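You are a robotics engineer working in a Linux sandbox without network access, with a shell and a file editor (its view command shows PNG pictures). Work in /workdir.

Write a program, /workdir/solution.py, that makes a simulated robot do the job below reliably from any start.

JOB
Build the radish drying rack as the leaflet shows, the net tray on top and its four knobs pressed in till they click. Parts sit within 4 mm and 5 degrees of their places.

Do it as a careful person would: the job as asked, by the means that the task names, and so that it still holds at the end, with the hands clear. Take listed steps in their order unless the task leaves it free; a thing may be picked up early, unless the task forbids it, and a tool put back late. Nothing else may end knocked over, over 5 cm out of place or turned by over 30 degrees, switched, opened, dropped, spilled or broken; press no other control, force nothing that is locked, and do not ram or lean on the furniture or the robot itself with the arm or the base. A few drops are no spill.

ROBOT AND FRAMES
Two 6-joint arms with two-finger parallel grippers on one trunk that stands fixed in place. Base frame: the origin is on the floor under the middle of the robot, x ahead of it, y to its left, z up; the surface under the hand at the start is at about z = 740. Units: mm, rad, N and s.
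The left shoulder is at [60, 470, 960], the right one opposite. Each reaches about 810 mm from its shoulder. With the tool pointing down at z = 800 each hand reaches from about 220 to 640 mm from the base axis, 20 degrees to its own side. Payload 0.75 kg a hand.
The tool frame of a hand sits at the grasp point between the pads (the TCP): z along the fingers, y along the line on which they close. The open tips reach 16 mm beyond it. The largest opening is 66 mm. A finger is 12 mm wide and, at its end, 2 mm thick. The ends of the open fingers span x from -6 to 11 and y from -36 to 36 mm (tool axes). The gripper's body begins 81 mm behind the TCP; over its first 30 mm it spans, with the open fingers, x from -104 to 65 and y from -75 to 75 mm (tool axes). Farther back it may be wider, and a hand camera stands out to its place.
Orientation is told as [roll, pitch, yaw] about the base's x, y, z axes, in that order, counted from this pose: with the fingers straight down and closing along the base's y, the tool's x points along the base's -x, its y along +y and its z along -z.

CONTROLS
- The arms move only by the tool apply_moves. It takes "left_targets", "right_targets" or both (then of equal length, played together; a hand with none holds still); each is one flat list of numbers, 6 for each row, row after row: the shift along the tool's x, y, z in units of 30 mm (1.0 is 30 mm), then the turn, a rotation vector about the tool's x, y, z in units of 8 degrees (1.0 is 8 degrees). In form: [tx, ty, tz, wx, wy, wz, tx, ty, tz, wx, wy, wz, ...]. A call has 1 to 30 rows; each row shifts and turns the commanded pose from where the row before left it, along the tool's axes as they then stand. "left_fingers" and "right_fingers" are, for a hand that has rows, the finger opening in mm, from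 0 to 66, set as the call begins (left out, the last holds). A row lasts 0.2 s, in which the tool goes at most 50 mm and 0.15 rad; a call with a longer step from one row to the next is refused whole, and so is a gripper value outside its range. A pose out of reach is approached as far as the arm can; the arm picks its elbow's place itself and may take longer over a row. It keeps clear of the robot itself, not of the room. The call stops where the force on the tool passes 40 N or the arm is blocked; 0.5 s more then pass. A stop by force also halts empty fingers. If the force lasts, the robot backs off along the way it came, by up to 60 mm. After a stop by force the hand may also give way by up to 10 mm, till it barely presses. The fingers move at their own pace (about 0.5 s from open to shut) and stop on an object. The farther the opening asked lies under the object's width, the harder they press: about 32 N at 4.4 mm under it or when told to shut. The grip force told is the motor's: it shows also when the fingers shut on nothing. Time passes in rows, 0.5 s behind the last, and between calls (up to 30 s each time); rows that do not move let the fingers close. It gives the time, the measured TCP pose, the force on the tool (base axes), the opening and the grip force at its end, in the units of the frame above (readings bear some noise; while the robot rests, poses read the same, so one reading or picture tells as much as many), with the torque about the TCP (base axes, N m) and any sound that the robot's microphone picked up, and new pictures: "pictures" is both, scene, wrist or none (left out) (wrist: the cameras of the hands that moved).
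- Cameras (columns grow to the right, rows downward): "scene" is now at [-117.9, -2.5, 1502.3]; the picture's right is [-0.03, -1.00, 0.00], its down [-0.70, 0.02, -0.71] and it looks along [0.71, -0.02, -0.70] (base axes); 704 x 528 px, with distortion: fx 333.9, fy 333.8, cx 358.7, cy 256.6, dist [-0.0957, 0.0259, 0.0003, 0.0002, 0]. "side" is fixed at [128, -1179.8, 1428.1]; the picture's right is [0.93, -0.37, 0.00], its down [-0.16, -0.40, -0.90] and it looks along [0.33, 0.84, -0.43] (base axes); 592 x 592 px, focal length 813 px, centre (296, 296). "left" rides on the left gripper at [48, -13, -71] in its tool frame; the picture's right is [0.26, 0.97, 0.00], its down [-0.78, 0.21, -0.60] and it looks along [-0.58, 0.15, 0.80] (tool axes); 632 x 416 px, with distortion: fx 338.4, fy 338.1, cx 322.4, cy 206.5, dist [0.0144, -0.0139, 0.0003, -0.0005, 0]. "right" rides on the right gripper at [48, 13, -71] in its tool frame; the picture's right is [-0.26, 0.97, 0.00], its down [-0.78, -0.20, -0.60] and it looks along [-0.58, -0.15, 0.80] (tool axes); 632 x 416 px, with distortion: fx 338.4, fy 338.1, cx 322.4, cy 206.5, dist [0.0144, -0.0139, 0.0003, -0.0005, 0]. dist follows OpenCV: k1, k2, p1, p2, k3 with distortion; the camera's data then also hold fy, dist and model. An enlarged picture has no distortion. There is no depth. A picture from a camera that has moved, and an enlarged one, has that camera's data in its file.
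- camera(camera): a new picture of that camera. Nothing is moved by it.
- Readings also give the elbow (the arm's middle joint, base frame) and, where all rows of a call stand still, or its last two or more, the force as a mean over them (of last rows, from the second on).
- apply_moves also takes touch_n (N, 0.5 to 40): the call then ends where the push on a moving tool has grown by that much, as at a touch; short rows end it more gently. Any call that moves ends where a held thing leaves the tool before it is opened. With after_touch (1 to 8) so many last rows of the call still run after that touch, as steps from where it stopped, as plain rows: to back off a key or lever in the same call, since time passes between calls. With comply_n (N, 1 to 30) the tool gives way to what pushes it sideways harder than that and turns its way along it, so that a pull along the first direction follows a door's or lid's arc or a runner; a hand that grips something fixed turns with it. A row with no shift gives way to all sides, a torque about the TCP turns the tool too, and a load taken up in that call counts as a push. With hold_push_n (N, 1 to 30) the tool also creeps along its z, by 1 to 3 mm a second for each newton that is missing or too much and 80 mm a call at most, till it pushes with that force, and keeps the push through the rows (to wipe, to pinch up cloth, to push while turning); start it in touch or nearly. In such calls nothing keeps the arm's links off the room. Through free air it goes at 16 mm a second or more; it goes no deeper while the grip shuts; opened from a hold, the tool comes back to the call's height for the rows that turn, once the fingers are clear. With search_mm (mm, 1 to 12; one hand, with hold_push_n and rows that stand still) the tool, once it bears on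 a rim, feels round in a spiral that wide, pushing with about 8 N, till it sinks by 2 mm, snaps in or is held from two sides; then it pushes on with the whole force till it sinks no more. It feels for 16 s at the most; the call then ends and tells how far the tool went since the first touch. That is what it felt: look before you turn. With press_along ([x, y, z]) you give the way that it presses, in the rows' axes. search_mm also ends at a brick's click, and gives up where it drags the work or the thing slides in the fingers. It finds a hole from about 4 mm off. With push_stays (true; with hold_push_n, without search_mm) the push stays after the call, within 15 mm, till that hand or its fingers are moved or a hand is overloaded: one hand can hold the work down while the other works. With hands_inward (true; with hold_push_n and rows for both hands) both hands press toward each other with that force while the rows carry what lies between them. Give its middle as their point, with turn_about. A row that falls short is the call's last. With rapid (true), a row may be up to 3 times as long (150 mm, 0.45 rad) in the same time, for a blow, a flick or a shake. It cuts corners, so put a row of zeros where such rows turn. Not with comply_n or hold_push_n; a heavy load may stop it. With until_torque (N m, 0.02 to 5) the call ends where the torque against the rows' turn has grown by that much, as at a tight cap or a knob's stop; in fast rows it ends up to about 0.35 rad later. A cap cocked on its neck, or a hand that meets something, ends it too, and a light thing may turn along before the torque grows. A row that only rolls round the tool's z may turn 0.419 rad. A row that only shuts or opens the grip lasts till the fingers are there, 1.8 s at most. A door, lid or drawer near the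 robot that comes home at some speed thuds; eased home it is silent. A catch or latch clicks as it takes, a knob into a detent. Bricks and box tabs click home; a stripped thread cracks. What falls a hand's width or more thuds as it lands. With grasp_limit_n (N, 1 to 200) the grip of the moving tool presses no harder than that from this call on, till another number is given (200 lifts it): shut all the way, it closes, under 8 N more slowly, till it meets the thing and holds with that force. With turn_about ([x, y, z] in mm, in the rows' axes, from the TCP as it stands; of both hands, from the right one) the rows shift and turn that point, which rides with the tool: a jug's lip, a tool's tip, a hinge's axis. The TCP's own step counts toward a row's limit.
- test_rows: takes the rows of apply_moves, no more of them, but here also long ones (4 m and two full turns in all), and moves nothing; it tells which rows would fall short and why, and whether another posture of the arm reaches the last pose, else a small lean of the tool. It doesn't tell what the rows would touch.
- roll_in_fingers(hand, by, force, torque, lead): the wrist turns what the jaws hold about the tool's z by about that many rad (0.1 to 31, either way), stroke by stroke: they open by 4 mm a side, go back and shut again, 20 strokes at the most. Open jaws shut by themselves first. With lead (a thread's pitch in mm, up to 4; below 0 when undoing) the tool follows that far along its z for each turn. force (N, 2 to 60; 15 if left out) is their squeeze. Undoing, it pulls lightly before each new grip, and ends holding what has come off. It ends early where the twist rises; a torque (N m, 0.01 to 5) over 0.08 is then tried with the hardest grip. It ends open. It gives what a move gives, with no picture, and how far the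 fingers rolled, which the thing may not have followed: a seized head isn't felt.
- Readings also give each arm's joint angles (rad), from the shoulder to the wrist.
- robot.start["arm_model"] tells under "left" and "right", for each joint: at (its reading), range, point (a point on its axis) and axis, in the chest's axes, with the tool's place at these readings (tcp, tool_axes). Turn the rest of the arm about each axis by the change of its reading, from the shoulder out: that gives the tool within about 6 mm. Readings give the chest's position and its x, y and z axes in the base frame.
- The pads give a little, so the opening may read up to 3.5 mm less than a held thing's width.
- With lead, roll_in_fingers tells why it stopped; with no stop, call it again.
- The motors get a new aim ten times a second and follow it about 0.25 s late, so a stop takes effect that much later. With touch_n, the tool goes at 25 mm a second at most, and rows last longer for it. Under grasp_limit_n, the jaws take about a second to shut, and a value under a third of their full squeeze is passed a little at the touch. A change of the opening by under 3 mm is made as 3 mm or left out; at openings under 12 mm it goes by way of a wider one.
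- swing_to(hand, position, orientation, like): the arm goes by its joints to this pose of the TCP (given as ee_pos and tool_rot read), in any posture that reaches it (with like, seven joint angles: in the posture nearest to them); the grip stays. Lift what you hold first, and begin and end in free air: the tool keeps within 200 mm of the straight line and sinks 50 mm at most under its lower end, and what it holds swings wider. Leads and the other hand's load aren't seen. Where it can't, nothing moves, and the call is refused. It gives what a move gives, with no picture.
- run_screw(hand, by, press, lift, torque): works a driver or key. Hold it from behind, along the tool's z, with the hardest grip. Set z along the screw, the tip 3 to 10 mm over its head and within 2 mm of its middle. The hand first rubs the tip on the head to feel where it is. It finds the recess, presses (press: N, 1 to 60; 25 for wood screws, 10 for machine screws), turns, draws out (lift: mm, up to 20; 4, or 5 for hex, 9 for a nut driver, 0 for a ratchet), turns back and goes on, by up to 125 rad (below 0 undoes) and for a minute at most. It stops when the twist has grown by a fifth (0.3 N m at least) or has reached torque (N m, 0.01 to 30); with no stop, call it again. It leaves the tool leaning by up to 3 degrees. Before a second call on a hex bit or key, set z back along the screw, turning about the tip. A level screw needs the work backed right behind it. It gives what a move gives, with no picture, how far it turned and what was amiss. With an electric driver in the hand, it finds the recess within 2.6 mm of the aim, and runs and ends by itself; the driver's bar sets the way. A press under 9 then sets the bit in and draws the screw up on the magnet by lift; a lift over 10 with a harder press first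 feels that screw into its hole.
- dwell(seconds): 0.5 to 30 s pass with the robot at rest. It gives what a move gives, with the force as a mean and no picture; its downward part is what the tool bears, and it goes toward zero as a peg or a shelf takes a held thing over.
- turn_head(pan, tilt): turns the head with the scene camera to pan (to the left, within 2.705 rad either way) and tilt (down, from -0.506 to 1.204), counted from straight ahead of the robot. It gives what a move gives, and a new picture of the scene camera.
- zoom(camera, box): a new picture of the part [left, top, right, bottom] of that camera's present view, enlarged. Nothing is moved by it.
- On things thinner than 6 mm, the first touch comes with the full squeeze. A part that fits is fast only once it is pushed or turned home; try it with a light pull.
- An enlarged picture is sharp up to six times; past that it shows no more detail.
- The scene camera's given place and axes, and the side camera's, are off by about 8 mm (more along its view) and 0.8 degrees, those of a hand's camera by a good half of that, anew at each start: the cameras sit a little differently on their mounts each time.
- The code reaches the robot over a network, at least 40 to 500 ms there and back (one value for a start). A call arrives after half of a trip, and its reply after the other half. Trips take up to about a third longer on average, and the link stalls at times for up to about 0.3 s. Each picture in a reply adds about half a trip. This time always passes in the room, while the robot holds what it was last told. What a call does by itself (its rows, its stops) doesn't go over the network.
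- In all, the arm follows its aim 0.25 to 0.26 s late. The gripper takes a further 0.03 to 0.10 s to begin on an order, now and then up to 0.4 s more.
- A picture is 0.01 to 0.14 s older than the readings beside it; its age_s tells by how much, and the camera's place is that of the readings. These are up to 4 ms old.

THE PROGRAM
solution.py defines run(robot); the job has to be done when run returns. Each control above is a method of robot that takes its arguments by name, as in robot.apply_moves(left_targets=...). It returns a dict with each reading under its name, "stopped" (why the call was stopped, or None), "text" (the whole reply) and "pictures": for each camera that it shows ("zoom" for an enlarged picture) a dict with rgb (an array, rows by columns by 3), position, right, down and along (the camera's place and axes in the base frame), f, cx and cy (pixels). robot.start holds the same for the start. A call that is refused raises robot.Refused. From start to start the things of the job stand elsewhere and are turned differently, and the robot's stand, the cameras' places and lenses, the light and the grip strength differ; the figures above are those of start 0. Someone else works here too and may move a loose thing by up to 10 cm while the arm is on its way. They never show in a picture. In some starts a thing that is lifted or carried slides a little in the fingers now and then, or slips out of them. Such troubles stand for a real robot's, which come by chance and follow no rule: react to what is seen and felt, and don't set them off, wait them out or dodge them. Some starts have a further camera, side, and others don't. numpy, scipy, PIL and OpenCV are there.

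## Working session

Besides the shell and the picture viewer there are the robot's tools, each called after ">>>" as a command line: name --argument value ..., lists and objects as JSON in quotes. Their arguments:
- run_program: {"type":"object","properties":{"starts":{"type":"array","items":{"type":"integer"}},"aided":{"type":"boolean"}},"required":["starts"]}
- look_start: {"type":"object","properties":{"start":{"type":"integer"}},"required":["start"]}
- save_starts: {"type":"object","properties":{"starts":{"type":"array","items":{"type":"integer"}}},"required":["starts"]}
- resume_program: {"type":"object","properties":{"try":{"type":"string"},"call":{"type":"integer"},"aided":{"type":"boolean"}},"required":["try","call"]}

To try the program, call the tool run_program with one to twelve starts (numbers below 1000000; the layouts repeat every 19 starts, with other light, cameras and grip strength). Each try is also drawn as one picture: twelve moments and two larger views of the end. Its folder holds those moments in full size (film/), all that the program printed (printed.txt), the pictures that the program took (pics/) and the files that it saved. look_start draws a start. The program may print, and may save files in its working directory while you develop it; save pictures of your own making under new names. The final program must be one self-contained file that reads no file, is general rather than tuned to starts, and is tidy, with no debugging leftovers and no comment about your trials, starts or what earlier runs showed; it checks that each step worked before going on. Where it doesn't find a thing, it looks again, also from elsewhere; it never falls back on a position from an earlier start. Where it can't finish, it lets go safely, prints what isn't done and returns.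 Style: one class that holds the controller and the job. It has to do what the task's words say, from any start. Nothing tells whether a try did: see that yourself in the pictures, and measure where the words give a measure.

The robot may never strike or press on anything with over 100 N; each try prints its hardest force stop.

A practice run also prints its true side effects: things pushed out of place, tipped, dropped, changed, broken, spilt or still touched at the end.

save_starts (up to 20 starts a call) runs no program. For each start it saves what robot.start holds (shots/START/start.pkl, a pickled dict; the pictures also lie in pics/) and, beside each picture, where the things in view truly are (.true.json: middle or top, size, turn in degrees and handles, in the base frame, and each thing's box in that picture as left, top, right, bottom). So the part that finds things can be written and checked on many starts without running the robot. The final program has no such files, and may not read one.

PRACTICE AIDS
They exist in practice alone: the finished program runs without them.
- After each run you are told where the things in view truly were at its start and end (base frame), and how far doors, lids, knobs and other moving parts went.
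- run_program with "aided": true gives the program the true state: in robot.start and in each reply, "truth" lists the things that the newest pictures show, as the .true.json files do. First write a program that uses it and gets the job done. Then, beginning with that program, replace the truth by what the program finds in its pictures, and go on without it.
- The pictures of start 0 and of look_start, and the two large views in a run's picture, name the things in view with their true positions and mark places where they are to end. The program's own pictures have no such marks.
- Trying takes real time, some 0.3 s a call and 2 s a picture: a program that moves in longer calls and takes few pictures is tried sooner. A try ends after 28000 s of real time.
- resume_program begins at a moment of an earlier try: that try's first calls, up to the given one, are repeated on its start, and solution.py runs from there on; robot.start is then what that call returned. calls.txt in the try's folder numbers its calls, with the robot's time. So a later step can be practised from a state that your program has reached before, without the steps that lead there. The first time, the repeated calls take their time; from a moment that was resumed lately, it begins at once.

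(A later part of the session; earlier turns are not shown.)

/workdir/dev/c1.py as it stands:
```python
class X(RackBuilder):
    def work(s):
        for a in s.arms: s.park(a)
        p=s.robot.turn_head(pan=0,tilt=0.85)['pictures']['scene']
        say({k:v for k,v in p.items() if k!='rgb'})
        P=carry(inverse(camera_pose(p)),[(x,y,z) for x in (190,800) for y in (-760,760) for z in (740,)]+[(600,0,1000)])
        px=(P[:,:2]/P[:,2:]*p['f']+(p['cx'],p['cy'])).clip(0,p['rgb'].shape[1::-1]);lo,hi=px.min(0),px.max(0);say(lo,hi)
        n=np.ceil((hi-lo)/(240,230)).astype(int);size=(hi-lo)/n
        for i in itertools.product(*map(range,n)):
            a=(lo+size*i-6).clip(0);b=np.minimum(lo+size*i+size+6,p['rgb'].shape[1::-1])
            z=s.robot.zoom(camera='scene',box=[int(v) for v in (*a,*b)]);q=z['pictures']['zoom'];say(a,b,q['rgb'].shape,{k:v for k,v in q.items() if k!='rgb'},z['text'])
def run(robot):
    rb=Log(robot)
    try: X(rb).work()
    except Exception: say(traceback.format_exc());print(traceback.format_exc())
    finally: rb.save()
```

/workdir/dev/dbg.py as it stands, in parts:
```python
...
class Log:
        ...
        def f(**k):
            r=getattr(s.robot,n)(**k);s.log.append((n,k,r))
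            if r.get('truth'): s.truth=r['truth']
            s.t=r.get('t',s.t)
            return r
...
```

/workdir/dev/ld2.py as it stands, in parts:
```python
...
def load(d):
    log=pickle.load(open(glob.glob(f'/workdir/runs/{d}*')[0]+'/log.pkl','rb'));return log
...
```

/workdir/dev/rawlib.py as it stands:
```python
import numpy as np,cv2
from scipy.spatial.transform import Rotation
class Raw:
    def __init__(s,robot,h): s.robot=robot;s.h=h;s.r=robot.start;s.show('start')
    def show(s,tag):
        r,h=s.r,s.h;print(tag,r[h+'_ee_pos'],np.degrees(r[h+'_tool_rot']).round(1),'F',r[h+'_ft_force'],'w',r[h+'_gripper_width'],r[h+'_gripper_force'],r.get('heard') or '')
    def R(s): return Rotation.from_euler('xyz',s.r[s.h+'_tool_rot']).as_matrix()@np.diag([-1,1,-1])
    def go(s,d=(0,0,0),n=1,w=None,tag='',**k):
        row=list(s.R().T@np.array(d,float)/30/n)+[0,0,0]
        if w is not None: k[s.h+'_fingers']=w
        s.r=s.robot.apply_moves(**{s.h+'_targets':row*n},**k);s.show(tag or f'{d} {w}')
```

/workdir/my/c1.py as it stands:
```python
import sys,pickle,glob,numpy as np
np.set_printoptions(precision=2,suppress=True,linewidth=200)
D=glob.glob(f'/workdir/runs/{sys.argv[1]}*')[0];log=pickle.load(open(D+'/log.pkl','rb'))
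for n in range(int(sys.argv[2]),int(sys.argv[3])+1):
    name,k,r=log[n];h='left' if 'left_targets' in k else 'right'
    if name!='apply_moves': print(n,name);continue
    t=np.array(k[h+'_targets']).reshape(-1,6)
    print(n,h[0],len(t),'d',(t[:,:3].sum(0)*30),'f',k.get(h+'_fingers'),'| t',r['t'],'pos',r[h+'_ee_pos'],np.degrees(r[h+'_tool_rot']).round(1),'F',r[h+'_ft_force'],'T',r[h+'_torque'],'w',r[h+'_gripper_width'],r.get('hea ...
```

>>> run_program --starts '[57,39,45,51]'

```text
start 57: the program ran to its end; ended at 533 s after 244 calls; force stops 0; side effects: none; picture: runs/037_start57/film.png
truly, at the start (base frame, mm): drip tray middle [574.0, 85.0, 756.0], turned -15.0 degrees; slatted tray middle [491.0, 512.0, 756.0], turned 179.0 degrees; net tray middle [468.0, -360.0, 756.0], turned 138.0 degrees; bamboo post middle [538.0, 327.0, 785.0], turned -77.0 degrees; bamboo post middle [500.0, -123.0, 785.0], turned -81.0 degrees; bamboo post middle [585.0, 338.0, 785.0], turned -77.0 degrees; bamboo post middle [548.0, -116.0, 785.0], turned -81.0 degrees; bamboo post middle [632.0, 348.0, 785.0], turned -77.0 degrees; bamboo post middle [595.0, -109.0, 785.0], turned -81.0 degrees; bamboo post middle [679.0, 359.0, 785.0], turned -77.0 degrees; bamboo post middle [643.0, -102.0, 785.0], turned -81.0 degrees; corner knob middle [377.0, 154.0, 752.0], turned 60.0 degrees; corner knob middle [396.0, 19.0, 752.0], turned -104.0 degrees; corner knob middle [388.0, 69.0, 752.0], turned -1.0 degrees; corner knob middle [313.0, -167.0, 752.0], turned -12.0 degrees; peg board middle [561.0, 332.0, 748.0], turned -77.0 degrees
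truly, at the end (base frame, mm): drip tray middle [514.0, 93.0, 756.0], turned -102.0 degrees; slatted tray middle [491.0, 512.0, 756.0], turned 179.0 degrees; net tray middle [468.0, -360.0, 756.0], turned 138.0 degrees; bamboo post middle [597.0, 181.0, 805.0], turned -101.0 degrees; bamboo post middle [500.0, -123.0, 785.0], turned -81.0 degrees; bamboo post middle [501.0, 174.0, 767.0], turned -135.0 degrees; bamboo post middle [548.0, -116.0, 785.0], turned -81.0 degrees; bamboo post middle [630.0, 348.0, 785.0], turned -77.0 degrees; bamboo post middle [595.0, -109.0, 785.0], turned -81.0 degrees; bamboo post middle [677.0, 359.0, 785.0], turned -77.0 degrees; bamboo post middle [643.0, -102.0, 785.0], turned -81.0 degrees; corner knob middle [299.0, 137.0, 752.0], turned -90.0 degrees; corner knob middle [298.0, -45.0, 752.0], turned 89.0 degrees; corner knob middle [388.0, 69.0, 752.0], turned -1.0 degrees; corner knob middle [313.0, -167.0, 752.0], turned -12.0 degrees
Not done: lower posts, slatted tray, upper posts, net tray, knobs (the post is not where it was).
245 calls 533s cpu 99 | 198:the post is not where it was | 207:the post is not where it was | 216:the post is not where it was | 225:the post is not where it was | 234:the post is not where it was | 243:the post is not where it was

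start 39: the program ran to its end; ended at 1406 s after 685 calls; force stops 0; side effects: none; picture: runs/037_start39/film.png
truly, at the start (base frame, mm): drip tray middle [592.0, -52.0, 756.0], turned 73.0 degrees; slatted tray middle [666.0, 328.0, 756.0], turned 61.0 degrees; net tray middle [526.0, -505.0, 756.0], turned -72.0 degrees; bamboo post middle [486.0, 127.0, 785.0], turned -90.0 degrees; bamboo post middle [486.0, -267.0, 785.0], turned -90.0 degrees; bamboo post middle [534.0, 127.0, 785.0], turned -90.0 degrees; bamboo post middle [534.0, -267.0, 785.0], turned -90.0 degrees; bamboo post middle [582.0, 127.0, 785.0], turned -90.0 degrees; bamboo post middle [582.0, -267.0, 785.0], turned -90.0 degrees; bamboo post middle [630.0, 127.0, 785.0], turned -90.0 degrees; bamboo post middle [630.0, -267.0, 785.0], turned -90.0 degrees; corner knob middle [365.0, -60.0, 752.0], turned -105.0 degrees; corner knob middle [461.0, -310.0, 752.0], turned 130.0 degrees; corner knob middle [443.0, 60.0, 752.0], turned -88.0 degrees; corner knob middle [426.0, -148.0, 752.0], turned 107.0 degrees; peg board middle [510.0, -267.0, 748.0], turned -90.0 degrees
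truly, at the end (base frame, mm): drip tray middle [439.0, -57.0, 756.0], turned 89.0 degrees; slatted tray middle [439.0, -57.0, 846.0], turned 89.0 degrees; net tray middle [526.0, -505.0, 756.0], turned -72.0 degrees; bamboo post middle [421.0, -149.0, 861.0], turned 162.0 degrees; bamboo post middle [509.0, 52.0, 801.0], turned -16.0 degrees; bamboo post middle [145.0, 98.0, 55.0], turned -137.0 degrees; bamboo post middle [373.0, 54.0, 801.0], turned -61.0 degrees; bamboo post middle [398.0, 86.0, 750.0], turned 66.0 degrees; bamboo post middle [505.0, -168.0, 801.0], turned -91.0 degrees; bamboo post middle [343.0, 104.0, 750.0], turned -170.0 degrees; bamboo post middle [369.0, -166.0, 801.0], turned -90.0 degrees; corner knob middle [407.0, 259.0, 752.0], turned -96.0 degrees; corner knob middle [461.0, -310.0, 752.0], turned 130.0 degrees; corner knob middle [447.0, 425.0, 752.0], turned 89.0 degrees; corner knob middle [369.0, -709.0, 752.0], turned 89.0 degrees
Not done: upper posts, net tray, knobs (the post is not where it was).
686 calls 1406s cpu 253 | 237:the post is not where it was | 350:the post is not where it was | 582:the post is not where it was | 603:the post is not where it was | 624:the post is not where it was | 644:the post is not where it was | 664:the post is not where it was | 684:the post is not where it was

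start 45: the program ran to its end; ended at 1445 s after 778 calls; force stops 0; side effects: none; picture: runs/037_start45/film.png
truly, at the start (base frame, mm): drip tray middle [498.0, 20.0, 756.0], turned -73.0 degrees; slatted tray middle [492.0, 481.0, 756.0], turned -138.0 degrees; net tray middle [548.0, -322.0, 756.0], turned 175.0 degrees; bamboo post middle [428.0, 213.0, 785.0], turned -85.0 degrees; bamboo post middle [436.0, -167.0, 785.0], turned -90.0 degrees; bamboo post middle [475.0, 217.0, 785.0], turned -85.0 degrees; bamboo post middle [484.0, -167.0, 785.0], turned -90.0 degrees; bamboo post middle [523.0, 220.0, 785.0], turned -85.0 degrees; bamboo post middle [532.0, -167.0, 785.0], turned -90.0 degrees; bamboo post middle [571.0, 224.0, 785.0], turned -85.0 degrees; bamboo post middle [580.0, -167.0, 785.0], turned -90.0 degrees; corner knob middle [349.0, 36.0, 752.0], turned -54.0 degrees; corner knob middle [311.0, -253.0, 752.0], turned 125.0 degrees; corner knob middle [342.0, 265.0, 752.0], turned 12.0 degrees; corner knob middle [677.0, -108.0, 752.0], turned -157.0 degrees; peg board middle [452.0, 215.0, 748.0], turned -85.0 degrees
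truly, at the end (base frame, mm): drip tray middle [467.0, 11.0, 756.0], turned -88.0 degrees; slatted tray middle [467.0, 10.0, 846.0], turned 92.0 degrees; net tray middle [548.0, -322.0, 756.0], turned 175.0 degrees; bamboo post middle [539.0, -97.0, 801.0], turned 31.0 degrees; bamboo post middle [403.0, -102.0, 801.0], turned -58.0 degrees; bamboo post middle [395.0, 118.0, 801.0], turned -146.0 degrees; bamboo post middle [538.0, -97.0, 891.0], turned -118.0 degrees; bamboo post middle [531.0, 123.0, 801.0], turned -88.0 degrees; bamboo post middle [395.0, 118.0, 891.0], turned -118.0 degrees; bamboo post middle [709.0, 263.0, 750.0], turned -57.0 degrees; bamboo post middle [488.0, -130.0, 750.0], turned 87.0 degrees; corner knob middle [319.0, 102.0, 752.0], turned 2.0 degrees; corner knob middle [311.0, -253.0, 752.0], turned 125.0 degrees; corner knob middle [342.0, 265.0, 752.0], turned 12.0 degrees; corner knob middle [677.0, -108.0, 752.0], turned -157.0 degrees
Not done: upper posts, net tray, knobs (a part cannot be brought to its place).
779 calls 1445s cpu 286 | 209:the post is not where it was | 232:the post cannot be set down as it is held | 352:the post slipped out of the right hand | 380:the drip tray is not where it was | 392:the drip tray is not where it was | 404:the drip tray is not where it was | 645:the post cannot be set down as it is held | 706:a part cannot be brought to its place | 721:a part cannot be brought to its place | 735:a part cannot be brought to its place | 749:a part cannot be brought to its place | 763:a part cannot be brought to its place | 777:a part cannot be brought to its place

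start 51: the program ran to its end; ended at 856 s after 466 calls; force stops 0; side effects: none; picture: runs/037_start51/film.png
truly, at the start (base frame, mm): drip tray middle [587.0, 186.0, 756.0], turned 71.0 degrees; slatted tray middle [509.0, 619.0, 756.0], turned 51.0 degrees; net tray middle [499.0, -183.0, 756.0], turned 110.0 degrees; bamboo post middle [407.0, 413.0, 785.0], turned -88.0 degrees; bamboo post middle [427.0, -1.0, 785.0], turned -90.0 degrees; bamboo post middle [455.0, 414.0, 785.0], turned -88.0 degrees; bamboo post middle [475.0, -1.0, 785.0], turned -90.0 degrees; bamboo post middle [503.0, 416.0, 785.0], turned -88.0 degrees; bamboo post middle [523.0, 0.0, 785.0], turned -90.0 degrees; bamboo post middle [551.0, 417.0, 785.0], turned -88.0 degrees; bamboo post middle [571.0, 0.0, 785.0], turned -90.0 degrees; corner knob middle [350.0, 77.0, 752.0], turned -30.0 degrees; corner knob middle [329.0, -95.0, 752.0], turned -7.0 degrees; corner knob middle [406.0, 137.0, 752.0], turned 145.0 degrees; corner knob middle [327.0, 282.0, 752.0], turned 155.0 degrees; peg board middle [431.0, 413.0, 748.0], turned -88.0 degrees
truly, at the end (base frame, mm): drip tray middle [446.0, 178.0, 756.0], turned 90.0 degrees; slatted tray middle [402.0, 196.0, 813.0], turned -68.0 degrees; net tray middle [499.0, -183.0, 756.0], turned 110.0 degrees; bamboo post middle [459.0, 353.0, 750.0], turned 126.0 degrees; bamboo post middle [516.0, 69.0, 801.0], turned -90.0 degrees; bamboo post middle [319.0, 245.0, 750.0], turned 110.0 degrees; bamboo post middle [378.0, 69.0, 801.0], turned -119.0 degrees; bamboo post middle [288.0, 331.0, 749.0], turned 96.0 degrees; bamboo post middle [523.0, 0.0, 785.0], turned -89.0 degrees; bamboo post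 middle [550.0, 417.0, 785.0], turned -88.0 degrees; bamboo post middle [571.0, 1.0, 785.0], turned -89.0 degrees; corner knob middle [328.0, -197.0, 752.0], turned 89.0 degrees; corner knob middle [329.0, -95.0, 752.0], turned -7.0 degrees; corner knob middle [447.0, -463.0, 752.0], turned -91.0 degrees; corner knob middle [334.0, 750.0, 752.0], turned -91.0 degrees; peg board middle [431.0, 412.0, 748.0], turned -88.0 degrees
Not done: upper posts, net tray, knobs (the drip tray is not to be seen).
467 calls 855s cpu 164 | 415:the post is not where it was | 426:the drip tray is not to be seen | 436:the drip tray is not to be seen | 446:the drip tray is not to be seen | 456:the drip tray is not to be seen | 466:the drip tray is not to be seen
```

```bash
cd /workdir && cat /tmp/reh.txt | grep -v "^The rack" | cut -c1-250; for d in runs/037*; do echo $d; grep "MOVE post\|lower \|  left \|!!!\|HEARD" $d/dbg.txt | cut -c1-100 | awk '/MOVE/{m=$0;next} /lower/{print m; m=""} {print}' | grep -v '^$' | head -48; done
```

```text
0 19s 1926 cal7 cal7 d562,88,165>520,85,75:l k@290,120:L3.1 p:L1.2 p:L0.8 p:R1.3 p:R0.9 s:L0.9 p:L1.1 p:L0.9 p:R1.8 p:R2.1 n:R3.4(11.0>13.5) k:L3.2 k:L2.7 k:R2.8 k:L3.1
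1 18s 1896 cal7 cal6 d594,-52,73>560,-80,105:r k@370,-160:R0.8 p:L1.9 p:L1.0 p:R1.5 p:R0.8 s:L5.8(13.1>14.1) p:L1.9 p:L1.4 p:R1.9 p:R1.4 n:R1.8 k:L3.5 k:R3.1 k:R3.5 k:R2.7
2 19s 2050 cal7 cal7 d479,-39,95>460,-35,90:r k@310,120:L0.9 k@310,-120:R1.0 p:L1.0 p:L1.0 p:R0.9 p:R0.8 s:L1.8(10.1>13.4) p:L1.3 p:L2.0 p:R1.4 p:R1.0 n:R1.3 k:L2.7 k:L2.7 k:R4.0 k:L7.0(10.0>13.3)
3 32s 2018 cal7 cal7 d467,98,5>480,70,165:l k@390,-240:R2.8 p:L1.5 p:L1.0 p:R1.7 p:R0.9 s:L0.9 p:L1.7 p:L0.7 p:R1.7 p:R1.0 n:R2.7 k:L3.3 k:L2.8 k:R2.9 k:R3.2
4 23s 2001 cal7 cal7 d514,-13,163>460,25,90:l k@370,200:L1.9 k@430,360:L8.2 p:L0.9 p:L0.8 p:R0.9 p:R0.9 s:L1.0 p:L0.8 p:L0.8 p:R1.0 p:R1.4 n:R1.8 k:L2.8 k:L2.9 k:R2.7 k:R4.4
5 23s 1928 cal7 cal7 d561,33,42>500,25,90:r k@330,-280:R1.0 p:L1.0 p:L0.9 p:R1.3 p:R0.8 s:L1.2 p:L0.9 p:L0.8 p:R1.2 p:R0.8 n:R2.0 k:L4.5 k:L4.2 k:R2.8 k:R3.0
6 35s 2030 cal7 cal7 k@410,-660:R0.9 k@450,-560:R0.8 d557,28,2>460,-20,90:r p:L1.0 p:L0.9 p:R0.8 p:R0.8 s:L1.7 p:L1.1 p:L1.0 p:R0.9 p:R1.6 n:R1.2 k:L3.6 k:R3.0 k:R2.6 k:R2.6
7 29s 1988 cal7 cal7 d507,34,107>480,25,90:l k@310,100:L1.0 p:L1.0 p:L0.9 p:R1.3 k@450,-560:R9.5(13.3>10.8) p:R0.9 s:L1.3 p:L0.8 p:L0.7 p:R1.0 p:R1.0 n:R1.8 k:L3.3 k:L3.8 k:R2.8 k:R2.6
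8 17s 1841 cal7 cal7 d495,62,143>460,70,90:l p:L0.9 p:L0.9 p:R1.2 p:R0.9 s:L0.9 p:L0.8 p:L0.8 p:R1.3 p:R1.6 n:R2.7 k:L2.8 k:L3.0 k:R2.9 k:R2.7
9 20s 1985 cal7 cal7 d574,97,123>520,40,90:l k@310,100:L1.7 p:L1.0 p:L0.8 p:R1.5 p:R0.8 s:L1.5(12.5>13.3) p:L1.0 p:L0.8 p:R2.2 p:R1.4 n:R2.4 k:L3.0 k:L2.8 k:R3.0 k:L2.9
10 20s 2010 cal7 cal7 d458,-82,88>460,-50,105:r k@310,160:L0.8 k@350,-200:R1.3 p:L0.9 p:L0.9 p:R1.1 p:R1.0 s:L1.6 p:L0.9 p:L1.1 p:R0.9 p:R0.8 n:R1.0 k:L2.8 k:L3.3 k:R3.3 k:R2.9
11 28s 1860 cal7 cal7 d524,-103,100>480,-125,90:r p:R1.4 p:L1.0 p:R1.0 p:R1.0 s:L4.1(12.6>13.9) p:L1.9 p:L1.1 p:R0.9 p:R0.8 n:R0.8 k:L2.9 k:L3.6 k:R3.3 k:R3.0
12 16s 1902 cal7 cal7 d546,69,21>500,25,75:l k@310,120:L1.3 p:L1.4 p:L0.8 p:R1.0 p:R0.9 s:L1.3 p:L1.6 p:L0.8 p:R1.0 p:R1.0 n:R2.1 k:L2.9 k:L2.6 k:R3.0 k:L3.7
13 23s 1961 cal7 cal7 d575,182,71>520,220,90:l k@350,180:L1.0 p:L1.0 p:L1.0 p:L1.3 p:L1.1 s:L0.8 p:L1.0 p:L0.9 p:L1.7 p:R2.1 n:L10.8(14.8>9.2) k:L3.9 k:L2.8 k:L3.6 k:R2.9
14 18s 1926 cal7 cal7 d580,63,19>500,70,75:l k@410,660:L2.8 p:L1.1 p:L0.9 p:R1.4 p:R0.9 s:L0.9 p:L1.4 p:L0.9 p:R1.3 p:R1.2 n:R3.7(8.6>13.5) k:L2.9 k:L2.8 k:R2.8 k:R4.4
15 37s 2150 cal7 cal7 k@310,-140:R0.9 k@350,200:L0.8 k@390,-700:R1.4 d562,-121,1>480,-80,105:r p:L1.1 p:L1.6 p:R1.0 p:R0.9 s:L2.8(12.1>13.6) p:L1.6 p:L1.5 p:R1.1 p:R0.8 n:R0.9 k:L2.8 k:R3.3 k:R2.8 k:R2.9
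16 24s 2053 cal7 cal7 d516,180,175>460,115,60:l k@290,120:L1.5 k@350,220:L3.2 k@350,740:L1.6 p:L1.1 p:L1.0 p:R1.0 p:R1.0 s:L0.8 p:L1.2 p:L0.9 p:R1.2 p:R1.0 n:R3.5(10.4>13.7) k:L3.2 k:L4.4 k:L3.4 k:L2.8
17 20s 1846 cal7 cal7 d532,-29,81>460,-35,90:r k@390,240:L0.9 p:L1.0 p:L0.9 p:R0.9 p:R1.0 s:L2.0 p:L1.4 p:L1.2 p:R1.0 p:R1.0 n:R1.2 k:L2.7 k:L3.0 k:R2.7 k:R4.1
18 29s 2071 cal7 cal7 p:L1.3 p:L0.8 p:R1.5 p:R0.8 k@410,-660:R1.3 s:L2.3 p:L1.1 p:L0.8 k@450,380:L8.2 k@450,560:L9.3 p:R1.6 p:R1.4 n:R1.3 k:L2.8 k:L2.8 k:R2.9 k:L6.2
runs/037_start39
[85 203s]   lower True -0.1 1.7 -3.5 -0.1 1.5 1.1
[116 254s]   lower True 0.7 0.7 -1.2 0.2 0.7 0.6
[147 303s]   lower True 1.1 0.3 -0.5 -0.1 0.3 -0.3
[172 356s] MOVE post 489.6 144.4 756.0 -> 509.5 75.1 772.0 left cost 1.0 tilt-in-hand 18
[201 401s]   lower True 0.9 0.1 -4.5 0.2 -0.9 -0.4
[204 405s]   left OK -110.1 68.1 31.9 tilt 0.7
[204 405s] MOVE post 537.3 146.1 756.0 -> 371.8 77.8 772.0 left cost 1.0 tilt-in-hand 18
[234 441s]   lower True 0.3 0.0 -4.9 0.1 -1.4 0.7
[235 442s] HEARD thud
[237 444s] !!! the post is not where it was < look<look<leave<leave<move<move<fill_corner
[258 508s] MOVE post 586.6 146.3 756.0 -> 512.3 75.4 772.0 left cost 1.1 tilt-in-hand 18
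[289 550s]   lower True -0.2 0.1 -4.9 0.6 1.3 -0.3
[292 554s]   left OK -110.0 67.9 31.9 tilt 0.5
[322 591s] HEARD thud
[292 554s] MOVE post 634.2 147.6 756.0 -> 374.6 76.8 772.0 left cost 1.5 tilt-in-hand 26
[329 599s]   lower False -0.2 -0.1 24.6 -1.1 -3.3 -0.4
[347 617s]   lower True -0.1 -0.5 -3.9 -0.2 1.1 0.2
[349 620s] HEARD thud
[350 621s] !!! the post is not where it was < look<look<leave<leave<move<move<fill_corner
[371 688s] MOVE post 496.3 -250.1 756.0 -> 515.6 70.9 772.0 right cost 2.2 tilt-in-hand 34
[403 732s]   lower True 0.4 0.0 -4.3 -0.1 -0.6 -0.3
[406 736s]   left OK -110.2 68.4 32.0 tilt 0.1
[406 736s] MOVE post 543.9 -249.2 756.0 -> 376.6 68.3 772.0 right cost 0.9 tilt-in-hand 18
[433 772s]   lower True 0.2 0.1 -4.2 0.3 -1.5 0.2
[436 776s]   left OK -110.3 -68.3 32.0 tilt 0.1
[436 776s] MOVE post 591.6 -248.0 756.0 -> 512.9 -151.3 772.0 right cost 0.8 tilt-in-hand 18
[462 808s]   lower True 0.1 -0.0 -5.0 0.8 -1.0 0.5
[465 813s]   left OK 110.0 67.9 32.1 tilt 0.5
[465 813s] MOVE post 639.8 -246.6 756.0 -> 376.9 -150.9 772.0 right cost 1.4 tilt-in-hand 18
[491 848s]   lower True -0.1 0.3 -4.5 0.6 -1.1 0.4
[494 852s]   left OK 110.1 -68.3 32.3 tilt 0.3
[558 977s]   lower True -0.8 -0.1 0.9 -0.6 0.0 -0.3
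[561 982s]   left OK 0.2 -0.2 89.9 tilt 0.2
[582 1054s] !!! the post is not where it was < look<look<seize<move<move<lay_aside<fill_corner
[603 1124s] !!! the post is not where it was < look<look<seize<move<move<fill_corner<advance
[624 1193s] !!! the post is not where it was < look<look<seize<move<move<fill_corner<advance
[644 1262s] !!! the post is not where it was < look<look<seize<move<move<fill_corner<advance
[664 1330s] !!! the post is not where it was < look<look<seize<move<move<fill_corner<advance
[684 1400s] !!! the post is not where it was < look<look<seize<move<move<fill_corner<advance
runs/037_start45
[86 193s]   lower True 0.9 -1.3 -2.1 0.1 0.1 0.2
[107 233s] MOVE post 421.7 212.6 756.0 -> 526.0 120.1 772.0 left cost 1.0 tilt-in-hand 18
[135 273s]   lower True 0.1 0.1 -4.4 0.3 0.2 0.4
[138 277s]   left OK -109.8 67.8 32.3 tilt 0.3
[138 277s] MOVE post 470.4 216.7 756.0 -> 390.9 117.1 772.0 left cost 0.9 tilt-in-hand 18
[169 308s]   lower True 0.1 -0.3 -3.0 0.4 0.8 -0.2
[172 312s]   left OK -110.2 -68.2 32.2 tilt 1.0
[172 312s] MOVE post 572.1 -168.4 756.0 -> 532.3 -98.6 772.0 right cost 1.3 tilt-in-hand 18
[206 356s]   lower True -0.2 -0.2 -4.1 -0.3 0.9 0.0
[208 360s] HEARD thud
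[209 361s] !!! the post is not where it was < look<look<leave<leave<move<move<fill_corner
[227 401s] HEARD thud
[232 406s] !!! the post cannot be set down as it is held < leave<leave<move<move<lay_aside<clear_sit
[241 427s] MOVE post 577.1 -745.5 1042.8 -> 430.0 -600.0 749.5 right cost 1.4 tilt-in-hand 129
[262 466s]   lower True 0.1 0.2 0.2 -0.3 0.2 0.1
[265 470s] MOVE post 517.8 220.2 756.0 -> 528.1 119.4 772.0 left cost 0.8 tilt-in-hand 18
[299 515s]   lower True 0.7 -0.1 -4.0 -0.5 -0.6 -0.4
[302 518s]   left OK -110.1 68.1 32.2 tilt 0.5
[302 518s] MOVE post 433.9 296.9 749.5 -> 392.3 119.2 772.0 left cost 4.8 tilt-in-hand 57
[334 561s]   lower True -0.4 -0.1 -3.7 0.5 -0.6 -0.4
[337 564s]   left OK -109.9 -67.9 32.2 tilt 0.3
[352 598s] HEARD thud
[352 598s] !!! the post slipped out of the right hand < send<drive<travel<leave<leave<move<move
[380 664s] !!! the drip tray is not where it was < look<look<leave<leave<move<move<fill_corner
[392 705s] !!! the drip tray is not where it was < look<look<leave<leave<move<move<fill_corner
[404 745s] !!! the drip tray is not where it was < look<look<leave<leave<move<move<fill_corner
[401 724s] MOVE post 441.1 -932.2 1016.0 -> 529.6 -99.6 772.0 right cost 1.4 tilt-in-hand 64
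[433 804s]   lower True 0.6 -0.1 -5.2 1.0 -0.2 -0.0
[436 808s]   left OK -119.4 0.2 16.0 tilt 0.9
[436 808s] MOVE post 333.9 -167.7 756.0 -> 529.2 -99.7 772.0 right cost 1.0 tilt-in-hand 18
[470 850s]   lower True -0.3 -0.0 -3.8 0.6 0.5 0.2
[473 854s]   left OK 110.0 67.9 32.2 tilt 0.2
[473 854s] MOVE post 429.3 -168.4 756.0 -> 393.6 -102.3 772.0 right cost 0.8 tilt-in-hand 18
[506 887s]   lower True 0.2 -0.1 -5.0 0.2 -0.0 0.0
[509 891s]   left OK 110.0 -68.2 32.7 tilt 0.5
[556 967s]   lower True 0.3 0.1 -0.1 -0.3 0.4 -0.3
[559 971s]   left OK -0.1 0.0 90.2 tilt 0.2
[575 1021s] MOVE post 567.8 223.5 756.0 -> 528.3 121.6 862.0 left cost 0.8 tilt-in-hand 18
[608 1063s]   lower True 0.1 0.1 -4.4 0.3 1.2 0.1
[611 1066s]   left OK -110.1 67.7 32.0 tilt 0.2
[626 1096s] HEARD thud, thud
[611 1066s] MOVE post 479.7 -166.3 756.0 -> 391.8 120.1 861.9 right cost 2.5 tilt-in-hand 34
[643 1112s]   lower False 1.6 1.6 23.0 0.3 -0.3 0.3
[645 1114s] !!! the post cannot be set down as it is held < leave<leave<move<move<fill_corner<advanc
[651 1130s] MOVE post 580.4 -793.8 1020.0 -> 532.4 -96.6 862.0 right cost 0.6 tilt-in-hand 27
[669 1162s]   lower True 0.4 0.1 -3.6 0.3 -0.1 -0.1
[672 1166s]   left OK 110.0 68.1 31.9 tilt 0.3
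[672 1166s] MOVE post 529.6 -164.6 756.0 -> 388.9 117.3 861.9 right cost 1.9 tilt-in-hand 42
runs/037_start51
[78 209s]   lower True 0.4 -2.8 -0.6 -0.2 0.4 -0.5
[111 272s]   lower True -1.5 -1.2 -1.1 0.2 -0.2 0.0
[146 340s]   lower True 2.4 0.7 -1.3 -0.1 0.4 0.2
[169 397s] MOVE post 399.5 418.2 756.0 -> 508.6 295.9 772.0 left cost 1.0 tilt-in-hand 10
[199 447s]   lower True 0.7 0.1 -4.8 0.4 0.7 -0.5
[202 451s]   left OK -110.0 68.1 32.4 tilt 0.6
[202 451s] MOVE post 446.7 421.9 756.0 -> 369.7 298.8 772.0 left cost 1.0 tilt-in-hand 10
[232 489s]   lower False 1.0 0.1 24.0 0.7 3.4 -0.6
[250 508s]   lower True -0.3 -0.0 -4.3 -0.1 -0.6 -0.2
[253 512s]   left OK -110.2 -68.3 32.3 tilt 0.5
[253 512s] MOVE post 422.7 3.9 756.0 -> 505.8 81.2 772.0 left cost 1.0 tilt-in-hand 18
[283 554s]   lower True 0.4 -0.0 -3.5 0.0 -0.7 0.4
[286 559s]   left OK 110.2 68.3 32.1 tilt 0.1
[286 559s] MOVE post 469.5 7.5 756.0 -> 368.8 80.1 772.0 left cost 1.1 tilt-in-hand 18
[319 601s]   lower False -2.8 0.1 25.9 -4.3 -9.4 -0.7
[335 619s]   lower True 0.3 0.1 -4.1 0.2 -0.4 -0.0
[338 624s]   left OK 110.0 -67.9 32.2 tilt 0.1
[374 689s]   lower True -0.0 0.1 0.3 0.2 0.1 0.2
[377 694s]   left OK 0.2 0.2 89.7 tilt 0.2
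[382 702s] MOVE post 495.4 421.4 756.0 -> 503.3 296.9 862.0 left cost 0.8 tilt-in-hand 18
[412 752s]   lower True -0.1 -0.0 -4.8 -0.0 -0.5 0.4
[415 756s] !!! the post is not where it was < look<look<leave<leave<move<move<fill_corner
[426 776s] !!! the drip tray is not to be seen < survey<survey<advance<advance
[436 796s] !!! the drip tray is not to be seen < survey<survey<advance<advance
[446 816s] !!! the drip tray is not to be seen < survey<survey<advance<advance
[456 835s] !!! the drip tray is not to be seen < survey<survey<advance<advance
[466 855s] !!! the drip tray is not to be seen < survey<survey<advance<advance
runs/037_start57
[75 177s]   lower True 0.2 0.8 -0.9 -0.1 0.2 -0.5
[108 229s]   lower True -2.0 -1.0 -0.3 0.5 -0.1 0.2
[130 278s] MOVE post 527.0 320.9 756.0 -> 595.0 174.9 772.0 left cost 0.9 tilt-in-hand 18
[160 322s]   lower True 0.6 -0.0 -4.9 -0.2 -0.5 -0.5
[163 326s]   left OK 109.8 -68.1 32.3 tilt 0.5
[163 326s] MOVE post 573.7 331.7 756.0 -> 461.9 206.9 772.0 left cost 0.8 tilt-in-hand 18
[195 361s]   lower True 0.7 -0.0 -2.1 1.1 1.7 -0.2
[198 364s] !!! the post is not where it was < look<look<leave<leave<move<move<fill_corner
[207 395s] !!! the post is not where it was < look<look<seize<move<move<lay_aside<clear_site
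[216 428s] !!! the post is not where it was < look<look<seize<move<move<lay_aside<clear_site
[225 461s] !!! the post is not where it was < look<look<seize<move<move<lay_aside<clear_site
[234 494s] !!! the post is not where it was < look<look<seize<move<move<lay_aside<clear_site
[243 526s] !!! the post is not where it was < look<look<seize<move<move<lay_aside<clear_site
```

```bash
cd /workdir && python - <<'E'
import json
t=json.load(open('shots/0/pics/'+sorted(f for f in __import__('os').listdir('shots/0/pics') if f.endswith('true.json'))[1]))
t=t if isinstance(t,list) else t['things']
for x in t:
    if 'post' in x['name']: print(x);break
print([x for x in t if 'knob' in x['name']][:1])
E
python my/c1.py 037_start39 228 237; python my/c1.py 037_start45 200 209;python my/c1.py 037_start51 406 415; python my/c1.py 037_start57 188 198
```

```text
{'name': 'bamboo post', 'centre': [538.0, 327.0, 785.0], 'size': [19.0, 19.0, 82.0], 'yaw': -77.0, 'tilt': 0, 'foot_top_z': [744.0, 826.0]}
[{'name': 'corner knob', 'centre': [377.0, 154.0, 752.0], 'size': [24.0, 24.0, 33.0], 'yaw': 60.0, 'tilt': 90, 'foot_top_z': [740.0, 764.0], 'box': [500, 42, 534, 69]}]
228 l 1 d [ 0.17 -0.1   0.54] f None | t 435.1 pos [369.6, 64.8, 814.3] [  1.  -17.7 -62. ] F [-0.9, 2.1, 2.3] T [0.16, 0.15, 0.0] w 17.5  
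229 l 1 d [0. 0. 0.] f None | t 436.0 pos [369.6, 64.7, 814.3] [  1.  -17.7 -62. ] F [-1.5, 2.0, 5.5] T [0.11, 0.12, 0.01] w 17.5  
230 l 2 d [0. 0. 0.] f 0 | t 437.4 pos [369.8, 64.4, 814.3] [  1.  -17.8 -61.8] F [0.3, 0.7, 2.6] T [0.03, 0.1, 0.01] w 18.5  
231 l 1 d [2.27 0.97 4.86] f None | t 438.3 pos [370.5, 62.7, 812.5] [  1.2 -18.3 -61.9] F [0.6, 0.2, 6.2] T [0.07, 0.04, 0.01] w 18.7  
232 l 1 d [3.89 0.34 2.46] f None | t 439.1 pos [370.2, 63.7, 809.5] [  1.3 -18.6 -61.9] F [1.5, -1.0, 5.3] T [0.07, 0.03, -0.02] w 18.7  
233 l 1 d [ 0.61 -0.24 -1.17] f None | t 440.0 pos [369.9, 64.5, 808.7] [  1.3 -18.5 -62. ] F [1.9, -2.2, 3.9] T [0.03, 0.0, 0.01] w 18.5  
234 l 1 d [-1.88 -0.92 -2.45] f None | t 440.8 pos [369.6, 64.9, 808.5] [  1.3 -18.4 -61.9] F [1.9, -1.2, 2.7] T [-0.04, -0.02, -0.03] w 18.5  
235 l 2 d [0. 0. 0.] f 37.81993632734015 | t 441.9 pos [367.3, 66.5, 807.4] [  1.  -17.7 -62.2] F [0.1, 0.4, 0.6] T [-0.02, -0.1, -0.01] w 37.6 thud 
236 l 5 d [ -3.29  -0.23 -54.  ] f None | t 443.6 pos [357.6, 77.7, 848.4] [  0.6 -16.6 -62.3] F [0.9, -2.2, -1.7] T [-0.06, -0.04, 0.0] w 37.6  
237 l 1 d [0. 0. 0.] f None | t 444.4 pos [357.5, 77.9, 848.5] [  0.6 -16.6 -62.3] F [1.3, -2.9, -0.8] T [-0.08, 0.02, 0.02] w 37.6  
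200 r 1 d [2.08 0.37 4.43] f None | t 350.9 pos [540.8, -104.0, 816.1] [  0.5 -15.3  32.1] F [2.4, 2.4, 0.0] T [-0.01, 0.01, -0.04] w 17.2  
201 r 1 d [-2.02  0.16  2.15] f None | t 351.7 pos [541.4, -103.8, 817.1] [  0.5 -15.2  32.1] F [-3.9, -3.6, -0.1] T [-0.03, 0.0, 0.01] w 17.2  
202 r 1 d [-0.95  0.07 -0.54] f None | t 352.5 pos [542.1, -103.4, 817.8] [  0.5 -15.2  32.1] F [-4.4, -2.6, 0.0] T [-0.01, -0.01, 0.01] w 17.2  
203 r 1 d [0.04 0.04 2.5 ] f None | t 353.2 pos [542.4, -102.8, 816.1] [  0.5 -15.1  32.1] F [-4.0, -3.4, 1.3] T [-0.02, 0.02, -0.03] w 17.2  
204 r 1 d [0. 0. 0.] f None | t 354.0 pos [542.4, -102.8, 816.1] [  0.5 -15.1  32.1] F [-3.8, -3.3, 0.1] T [-0.03, 0.03, 0.01] w 17.2  
205 r 2 d [0. 0. 0.] f 0 | t 355.2 pos [544.5, -101.7, 816.3] [  0.6 -15.7  32.1] F [1.0, 0.1, 2.3] T [-0.12, 0.04, 0.0] w 18.3  
206 r 1 d [ 4.14 -0.4   0.75] f None | t 356.0 pos [542.1, -103.4, 810.7] [  0.5 -15.4  32.1] F [4.1, 2.9, 3.6] T [0.0, 0.05, 0.0] w 18.3  
207 r 2 d [0. 0. 0.] f 37.28541913751608 | t 358.7 pos [541.7, -104.2, 811.5] [  0.3 -15.   32.1] F [-1.2, -1.1, -0.6] T [0.04, -0.01, 0.0] w 37.2  
208 r 5 d [ -4.3    2.08 -57.64] f None | t 360.3 pos [530.8, -112.0, 856.5] [  0.2 -14.4  32.1] F [4.4, 3.4, -1.1] T [-0.03, -0.07, 0.02] w 37.2 thud 
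209 r 1 d [0. 0. 0.] f None | t 361.0 pos [530.5, -112.2, 856.6] [  0.2 -14.4  32.1] F [4.0, 2.4, -0.8] T [0.04, -0.06, 0.02] w 37.2  
406 l 1 d [0.59 0.05 2.46] f None | t 744.8 pos [510.0, 292.5, 905.0] [ -0.6 -15.1 -25.9] F [-0.4, 0.6, 0.7] T [0.05, 0.07, 0.02] w 17.1  
407 l 1 d [0. 0. 0.] f None | t 745.7 pos [510.2, 292.4, 904.4] [ -0.6 -15.  -25.9] F [-1.0, 1.8, 3.7] T [0.06, 0.13, 0.0] w 17.1  
408 l 2 d [0. 0. 0.] f 0 | t 747.5 pos [510.4, 292.3, 904.4] [ -0.5 -15.1 -25.7] F [-0.5, 0.1, 2.4] T [-0.03, 0.04, 0.0] w 18.0  
409 l 1 d [ 1.33 -0.29  4.53] f None | t 748.6 pos [511.4, 291.7, 903.1] [ -0.5 -15.4 -25.7] F [0.1, -0.4, 3.8] T [0.01, 0.06, 0.01] w 18.3  
410 l 1 d [2.49 0.69 2.6 ] f None | t 749.6 pos [510.8, 292.2, 900.4] [ -0.5 -15.5 -25.7] F [1.8, -1.8, 3.4] T [0.02, 0.1, 0.0] w 18.3  
411 l 1 d [ 0.57 -0.79 -1.22] f None | t 750.5 pos [510.6, 292.3, 900.1] [ -0.5 -15.5 -25.7] F [1.9, -0.5, 3.7] T [0.0, 0.02, 0.01] w 18.0  
412 l 1 d [ 0.53 -0.26 -1.52] f None | t 751.5 pos [509.8, 292.4, 899.4] [ -0.5 -15.4 -25.7] F [2.7, -0.6, 3.5] T [0.01, -0.04, 0.02] w 18.3  
413 l 2 d [0. 0. 0.] f 38.28208986348753 | t 752.9 pos [507.8, 291.4, 898.0] [ -0.8 -15.1 -26.2] F [0.6, -0.4, -0.3] T [0.0, -0.08, 0.0] w 38.1  
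414 l 5 d [ -4.58   2.74 -56.33] f None | t 754.7 pos [495.3, 299.6, 937.2] [ -0.9 -13.1 -26.2] F [-0.2, -0.3, -1.8] T [-0.04, -0.05, 0.02] w 38.1  
415 l 1 d [0. 0. 0.] f None | t 755.7 pos [495.3, 299.6, 938.1] [ -0.9 -13.1 -26.2] F [0.3, 0.2, -0.9] T [-0.03, -0.04, 0.01] w 38.1  
188 l 1 d [-2.1   1.07 -0.62] f None | t 354.3 pos [474.0, 213.2, 815.4] [  1.2 -15.6 -29.9] F [-3.7, 1.9, 1.5] T [-0.02, 0.0, -0.01] w 17.6  
189 l 1 d [-1.3   0.16  1.49] f None | t 355.1 pos [475.3, 212.8, 815.0] [  1.2 -15.5 -30. ] F [-4.7, 2.7, -0.1] T [-0.07, -0.03, -0.02] w 17.6  
190 l 1 d [0. 0. 0.] f None | t 355.9 pos [475.4, 212.8, 815.0] [  1.2 -15.5 -30. ] F [-5.0, 2.0, -0.4] T [0.0, -0.01, 0.0] w 17.6  
191 l 2 d [0. 0. 0.] f 0 | t 357.3 pos [475.6, 212.7, 815.0] [  1.2 -15.5 -30. ] F [-2.3, 1.2, 0.4] T [-0.02, 0.0, 0.0] w 18.3  
192 l 1 d [ 0.55 -0.63  5.24] f None | t 358.1 pos [476.7, 212.3, 812.1] [  1.2 -15.5 -30. ] F [-2.3, 1.4, 3.4] T [-0.03, 0.11, 0.01] w 18.7  
193 l 1 d [-0.57 -0.75 -4.  ] f None | t 358.9 pos [476.7, 212.3, 812.0] [  1.2 -15.5 -30. ] F [-0.3, 1.7, 0.1] T [-0.08, -0.1, 0.02] w 18.3  
194 l 1 d [-0.47 -0.23 -2.25] f None | t 359.8 pos [476.1, 212.8, 811.8] [  1.3 -15.2 -30. ] F [-1.3, 0.1, -0.9] T [-0.07, -0.08, 0.04] w 18.3  
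195 l 1 d [ 0.42 -0.46  1.01] f None | t 360.6 pos [476.1, 212.8, 811.9] [  1.2 -15.2 -29.9] F [-0.9, 1.2, -0.3] T [-0.05, 0.0, 0.05] w 18.3  
196 l 2 d [0. 0. 0.] f 37.73000126330514 | t 361.8 pos [477.1, 212.2, 812.2] [  1.2 -15.5 -29.9] F [1.2, -0.8, 0.4] T [0.04, 0.13, -0.01] w 37.4  
197 l 5 d [  1.75   0.73 -50.92] f None | t 363.4 pos [465.1, 219.2, 855.5] [  1.3 -15.4 -29.7] F [3.4, -1.6, -0.7] T [-0.06, -0.06, -0.01] w 37.4  
198 l 1 d [0. 0. 0.] f None | t 364.2 pos [464.8, 219.2, 855.5] [  1.3 -15.3 -29.7] F [2.4, -1.6, -1.5] T [-0.02, -0.1, -0.01] w 37.4  
```

```bash
cd /workdir && sed -n '/^\[30[6-9] /,/^\[329 /p' runs/037_start39/dbg.txt | cut -c1-150; python my/c1.py 037_start39 313 326 | cut -c1-150;  sed -n '/^\[62[0-9] /,/^\[643 /p' runs/037_start45/dbg.txt | cut -c1-150; python my/c1.py 037_start45 620 632| cut -c1-150
```

```text
[306 575s]   look l drip tray rel 0.4 -0.1 0.5 moved 0.5 0.1 0.0 a=0.83/287 all=0.82/322  hold -0.2 0.1 0.1 -0.0 -0.1 0.0 a=0.74/114
[310 580s]     square n=4 off 0.0 0.4 0.5
[314 584s]     settle z=35.0 n=3 off 0.0 0.3 0.2 F 0.3 -2.2 0.3
[317 586s]     settle z=29.0 n=3 off 2.1 -1.8 2.8 F -0.2 0.4 9.7
[320 589s]     settle z=26.0 n=3 off 0.2 2.0 -1.4 F -1.8 3.3 17.8
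[322 591s] HEARD thud
[323 592s]     settle z=23.0 n=3 off -1.2 -0.2 -0.6 F 0.8 -0.1 -3.0
[325 594s]     settle z=20.5 n=2 off 0.2 0.0 0.0 F 1.5 -2.3 -0.8
[326 595s]   look l drip tray rel 3.1 -5.1 -0.1 moved 2.8 -4.5 0.0 a=0.76/238 all=0.70/257  hold -1.8 -0.2 -2.5 -0.0 0.7 -0.0 a=0.15/94
[329 599s]     lift n=3 0.2 -0.4 20.8 F 0.3 0.0 -2.0
313 l 1 d [ 6.97 -1.08  4.76] f None | t 583.1 pos [371.5, 64.8, 827.8] [  0.9 -25.4 -62.4] F [1.7, -1.5, -0.1] T [0.09, 0.07, -0.04] w 17.5  
314 l 1 d [0.8  0.31 2.51] f None | t 584.0 pos [372.1, 64.2, 828.4] [  0.9 -25.7 -62.5] F [0.3, -2.2, 0.3] T [0.04, 0.02, -0.01] w 17.5  
315 l 1 d [1.22 0.32 6.67] f None | t 584.8 pos [372.7, 63.6, 824.9] [  0.9 -25.8 -62.5] F [-2.2, 4.2, 6.2] T [0.16, 0.1, -0.04] w 17.5  
316 l 1 d [-0.21  0.11  1.79] f None | t 585.7 pos [373.1, 63.0, 825.1] [  0.9 -26.  -62.4] F [-3.1, 2.9, 9.2] T [0.19, 0.11, -0.03] w 17.5  
317 l 1 d [ 3.67 -0.83 -1.91] f None | t 586.5 pos [373.8, 62.7, 824.9] [  1.  -26.4 -62.3] F [-0.2, 0.4, 9.7] T [0.1, 0.12, -0.03] w 17.5  
318 l 1 d [ 6.96 -0.84  4.64] f None | t 587.4 pos [373.4, 63.2, 824.8] [  1.2 -27.4 -62.5] F [-2.0, 1.7, 13.7] T [0.14, 0.09, -0.01] w 17.5  
319 l 1 d [ 9.37 -2.81  8.11] f None | t 588.3 pos [373.8, 62.8, 824.0] [  1.5 -28.8 -62.4] F [-1.7, -0.9, 20.0] T [0.09, -0.01, 0.0] w 17.5  
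320 l 1 d [ 6.44 -1.56  2.46] f None | t 589.1 pos [370.5, 68.0, 817.5] [  1.6 -28.6 -62.4] F [-1.8, 3.3, 17.8] T [0.05, -0.03, -0.05] w 17.7  
321 l 1 d [ 6.89 -1.81  9.04] f None | t 590.0 pos [365.1, 75.4, 794.7] [  1.2 -26.9 -62.1] F [-0.2, 1.3, 7.4] T [-0.05, -0.05, -0.03] w 17.7  
322 l 3 d [-38.25   1.46 -25.91] f None | t 591.2 pos [367.8, 63.7, 810.4] [  0.5 -24.  -61.9] F [0.6, -0.2, -1.8] T [-0.04, -0.02, 0.02] w 17.2 thud 
323 l 1 d [-5.55  5.5  -3.8 ] f None | t 592.1 pos [372.1, 62.4, 815.7] [  0.5 -23.9 -62.2] F [0.8, -0.1, -3.0] T [-0.04, -0.03, 0.03] w 17.2  
324 l 1 d [8.18 0.2  5.42] f None | t 593.0 pos [373.3, 62.0, 815.0] [  0.8 -24.7 -62.5] F [1.7, -2.3, -0.8] T [0.09, 0.04, -0.04] w 17.2  
325 l 1 d [ 0.81  0.08 -0.37] f None | t 593.9 pos [372.9, 63.2, 813.8] [  0.7 -24.7 -62.4] F [1.5, -2.3, -0.8] T [0.05, 0.03, -0.02] w 17.2  
326 l 1 d [0. 0. 0.] f None | t 594.7 pos [372.8, 63.3, 813.8] [  0.7 -24.7 -62.4] F [1.5, -2.1, -2.3] T [0.09, 0.04, -0.02] w 17.2  
[621 1087s]     lift n=3 -0.4 1.0 25.4 F 2.3 1.0 -2.2
[622 1088s]   look r   hold -0.3 -0.2 -0.4 0.1 0.0 -0.1 a=0.88/96
[624 1094s]   look r slatted tray rel -0.9 -2.6 1.4 moved -0.7 -2.2 0.1 a=0.88/271 all=0.85/329  hold -0.2 -0.1 0.3 0.0 0.1 -0.0 a=0.68/113
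[626 1096s] HEARD thud, thud
[627 1097s]     square n=3 off -0.0 0.2 -0.1
[633 1102s]     settle z=125.2 n=5 off -0.5 0.1 1.7 F 2.2 4.8 0.7
[636 1105s]     settle z=119.2 n=3 off 0.6 1.5 2.6 F 2.2 3.3 6.7
[639 1107s]     settle z=116.2 n=3 off 0.4 1.2 5.2 F 1.3 2.5 11.2
[643 1112s]     lift n=4 1.2 0.5 11.8 F -2.0 -3.6 -0.3
620 r 2 d [-11.78  -2.33  -5.03] f None | t 1085.9 pos [494.6, -164.8, 812.3] [  2.4 -32.   58.7] F [0.2, -0.5, -1.9] T [-0.02, -0.04, -0.08] w 17.4  
621 r 4 d [ -0.45   1.94 -12.41] f None | t 1087.3 pos [491.0, -166.0, 826.7] [  2.2 -32.4  59.1] F [2.3, 1.0, -2.2] T [0.01, -0.08, -0.07] w 17.4  
622 r 1 d [0. 0. 0.] f None | t 1088.0 pos [491.0, -166.1, 826.9] [  2.2 -32.4  59.2] F [1.9, 1.1, -2.1] T [0.05, -0.03, -0.04] w 17.4  
623 r 21 d [-222.47  215.84   41.5 ] f None | t 1093.0 pos [402.4, 115.4, 919.8] [  0.2 -30.5  62. ] F [-3.6, -4.6, -0.8] T [0.08, 0.02, 0.02] w 17.4 
624 r 1 d [0. 0. 0.] f None | t 1093.8 pos [402.5, 115.5, 919.8] [  0.2 -30.5  62. ] F [-2.6, -5.3, -0.4] T [0.09, 0.0, 0.0] w 17.4  
625 r 2 d [ 1.96 -2.63 -4.93] f None | t 1095.3 pos [401.8, 111.4, 917.4] [  0.8 -31.2  61.3] F [1.5, 3.7, -0.2] T [-0.07, 0.04, 0.03] w 17.4  
626 r 2 d [-10.62   0.76 -10.81] f None | t 1096.3 pos [401.9, 113.9, 934.1] [  1.2 -32.8  61.1] F [0.3, -1.5, -0.6] T [-0.06, 0.02, 0.04] w 17.4 thud
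627 r 2 d [ 3.79 -1.6   5.27] f None | t 1097.2 pos [403.5, 114.5, 931.0] [  0.8 -32.   61.5] F [-3.1, -4.7, -0.7] T [0.0, 0.03, -0.05] w 17.4  
628 r 3 d [ 2.82  2.82 -0.19] f None | t 1098.4 pos [403.4, 113.1, 922.6] [  0.8 -31.7  61.5] F [1.9, 3.3, 0.1] T [-0.07, 0.06, 0.01] w 17.4  
629 r 1 d [1.29 1.05 2.14] f None | t 1099.2 pos [402.4, 114.2, 921.7] [  0.8 -31.9  61.4] F [1.8, 3.4, 0.8] T [-0.04, 0.06, -0.04] w 17.4  
630 r 1 d [-0.49 -1.36 -2.12] f None | t 1099.9 pos [402.3, 114.3, 921.7] [  0.8 -31.9  61.4] F [1.4, 2.1, -1.4] T [0.07, -0.01, -0.03] w 17.4  
631 r 1 d [-0.16 -0.71 -1.24] f None | t 1100.7 pos [402.0, 113.4, 919.1] [  0.8 -31.5  61.5] F [1.6, 3.9, 0.0] T [0.03, -0.05, -0.03] w 17.4  
632 r 1 d [-6.14 -0.05 -3.33] f None | t 1101.5 pos [403.0, 115.1, 934.1] [  0.8 -32.1  61.5] F [-2.4, -3.5, -0.8] T [0.04, -0.02, -0.03] w 17.4  
```

```bash
cd /workdir && cat > dev/e1.py <<'E'
def film(robot,h,n,ims):
    for _ in range(n):
        r=robot.camera(camera=h);ims.append(r['pictures'][h]['rgb']);print(r.get('t'),r.get('heard'),[(t['centre'],t['tilt'],t['yaw']) for t in r.get('truth',[]) if 'post' in t['name'] or 'drip' in t['name']][:3])
def save(ims):
    ims=[i[20:300,200:460] for i in ims]
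    while len(ims)%5: ims.append(ims[0]*0)
    cv2.imwrite('strip.png',np.vstack([np.hstack(ims[i:i+5]) for i in range(0,len(ims),5)])[...,::-1])
def run(robot):
    h='right';r=Raw(robot,h);ims=[]
    film(robot,h,1,ims)
    r.go(n=1,w=37.3)
    film(robot,h,9,ims);save(ims)
E
cat dev/rawlib.py dev/e1.py > solution.py
```

```text
(no output)
```

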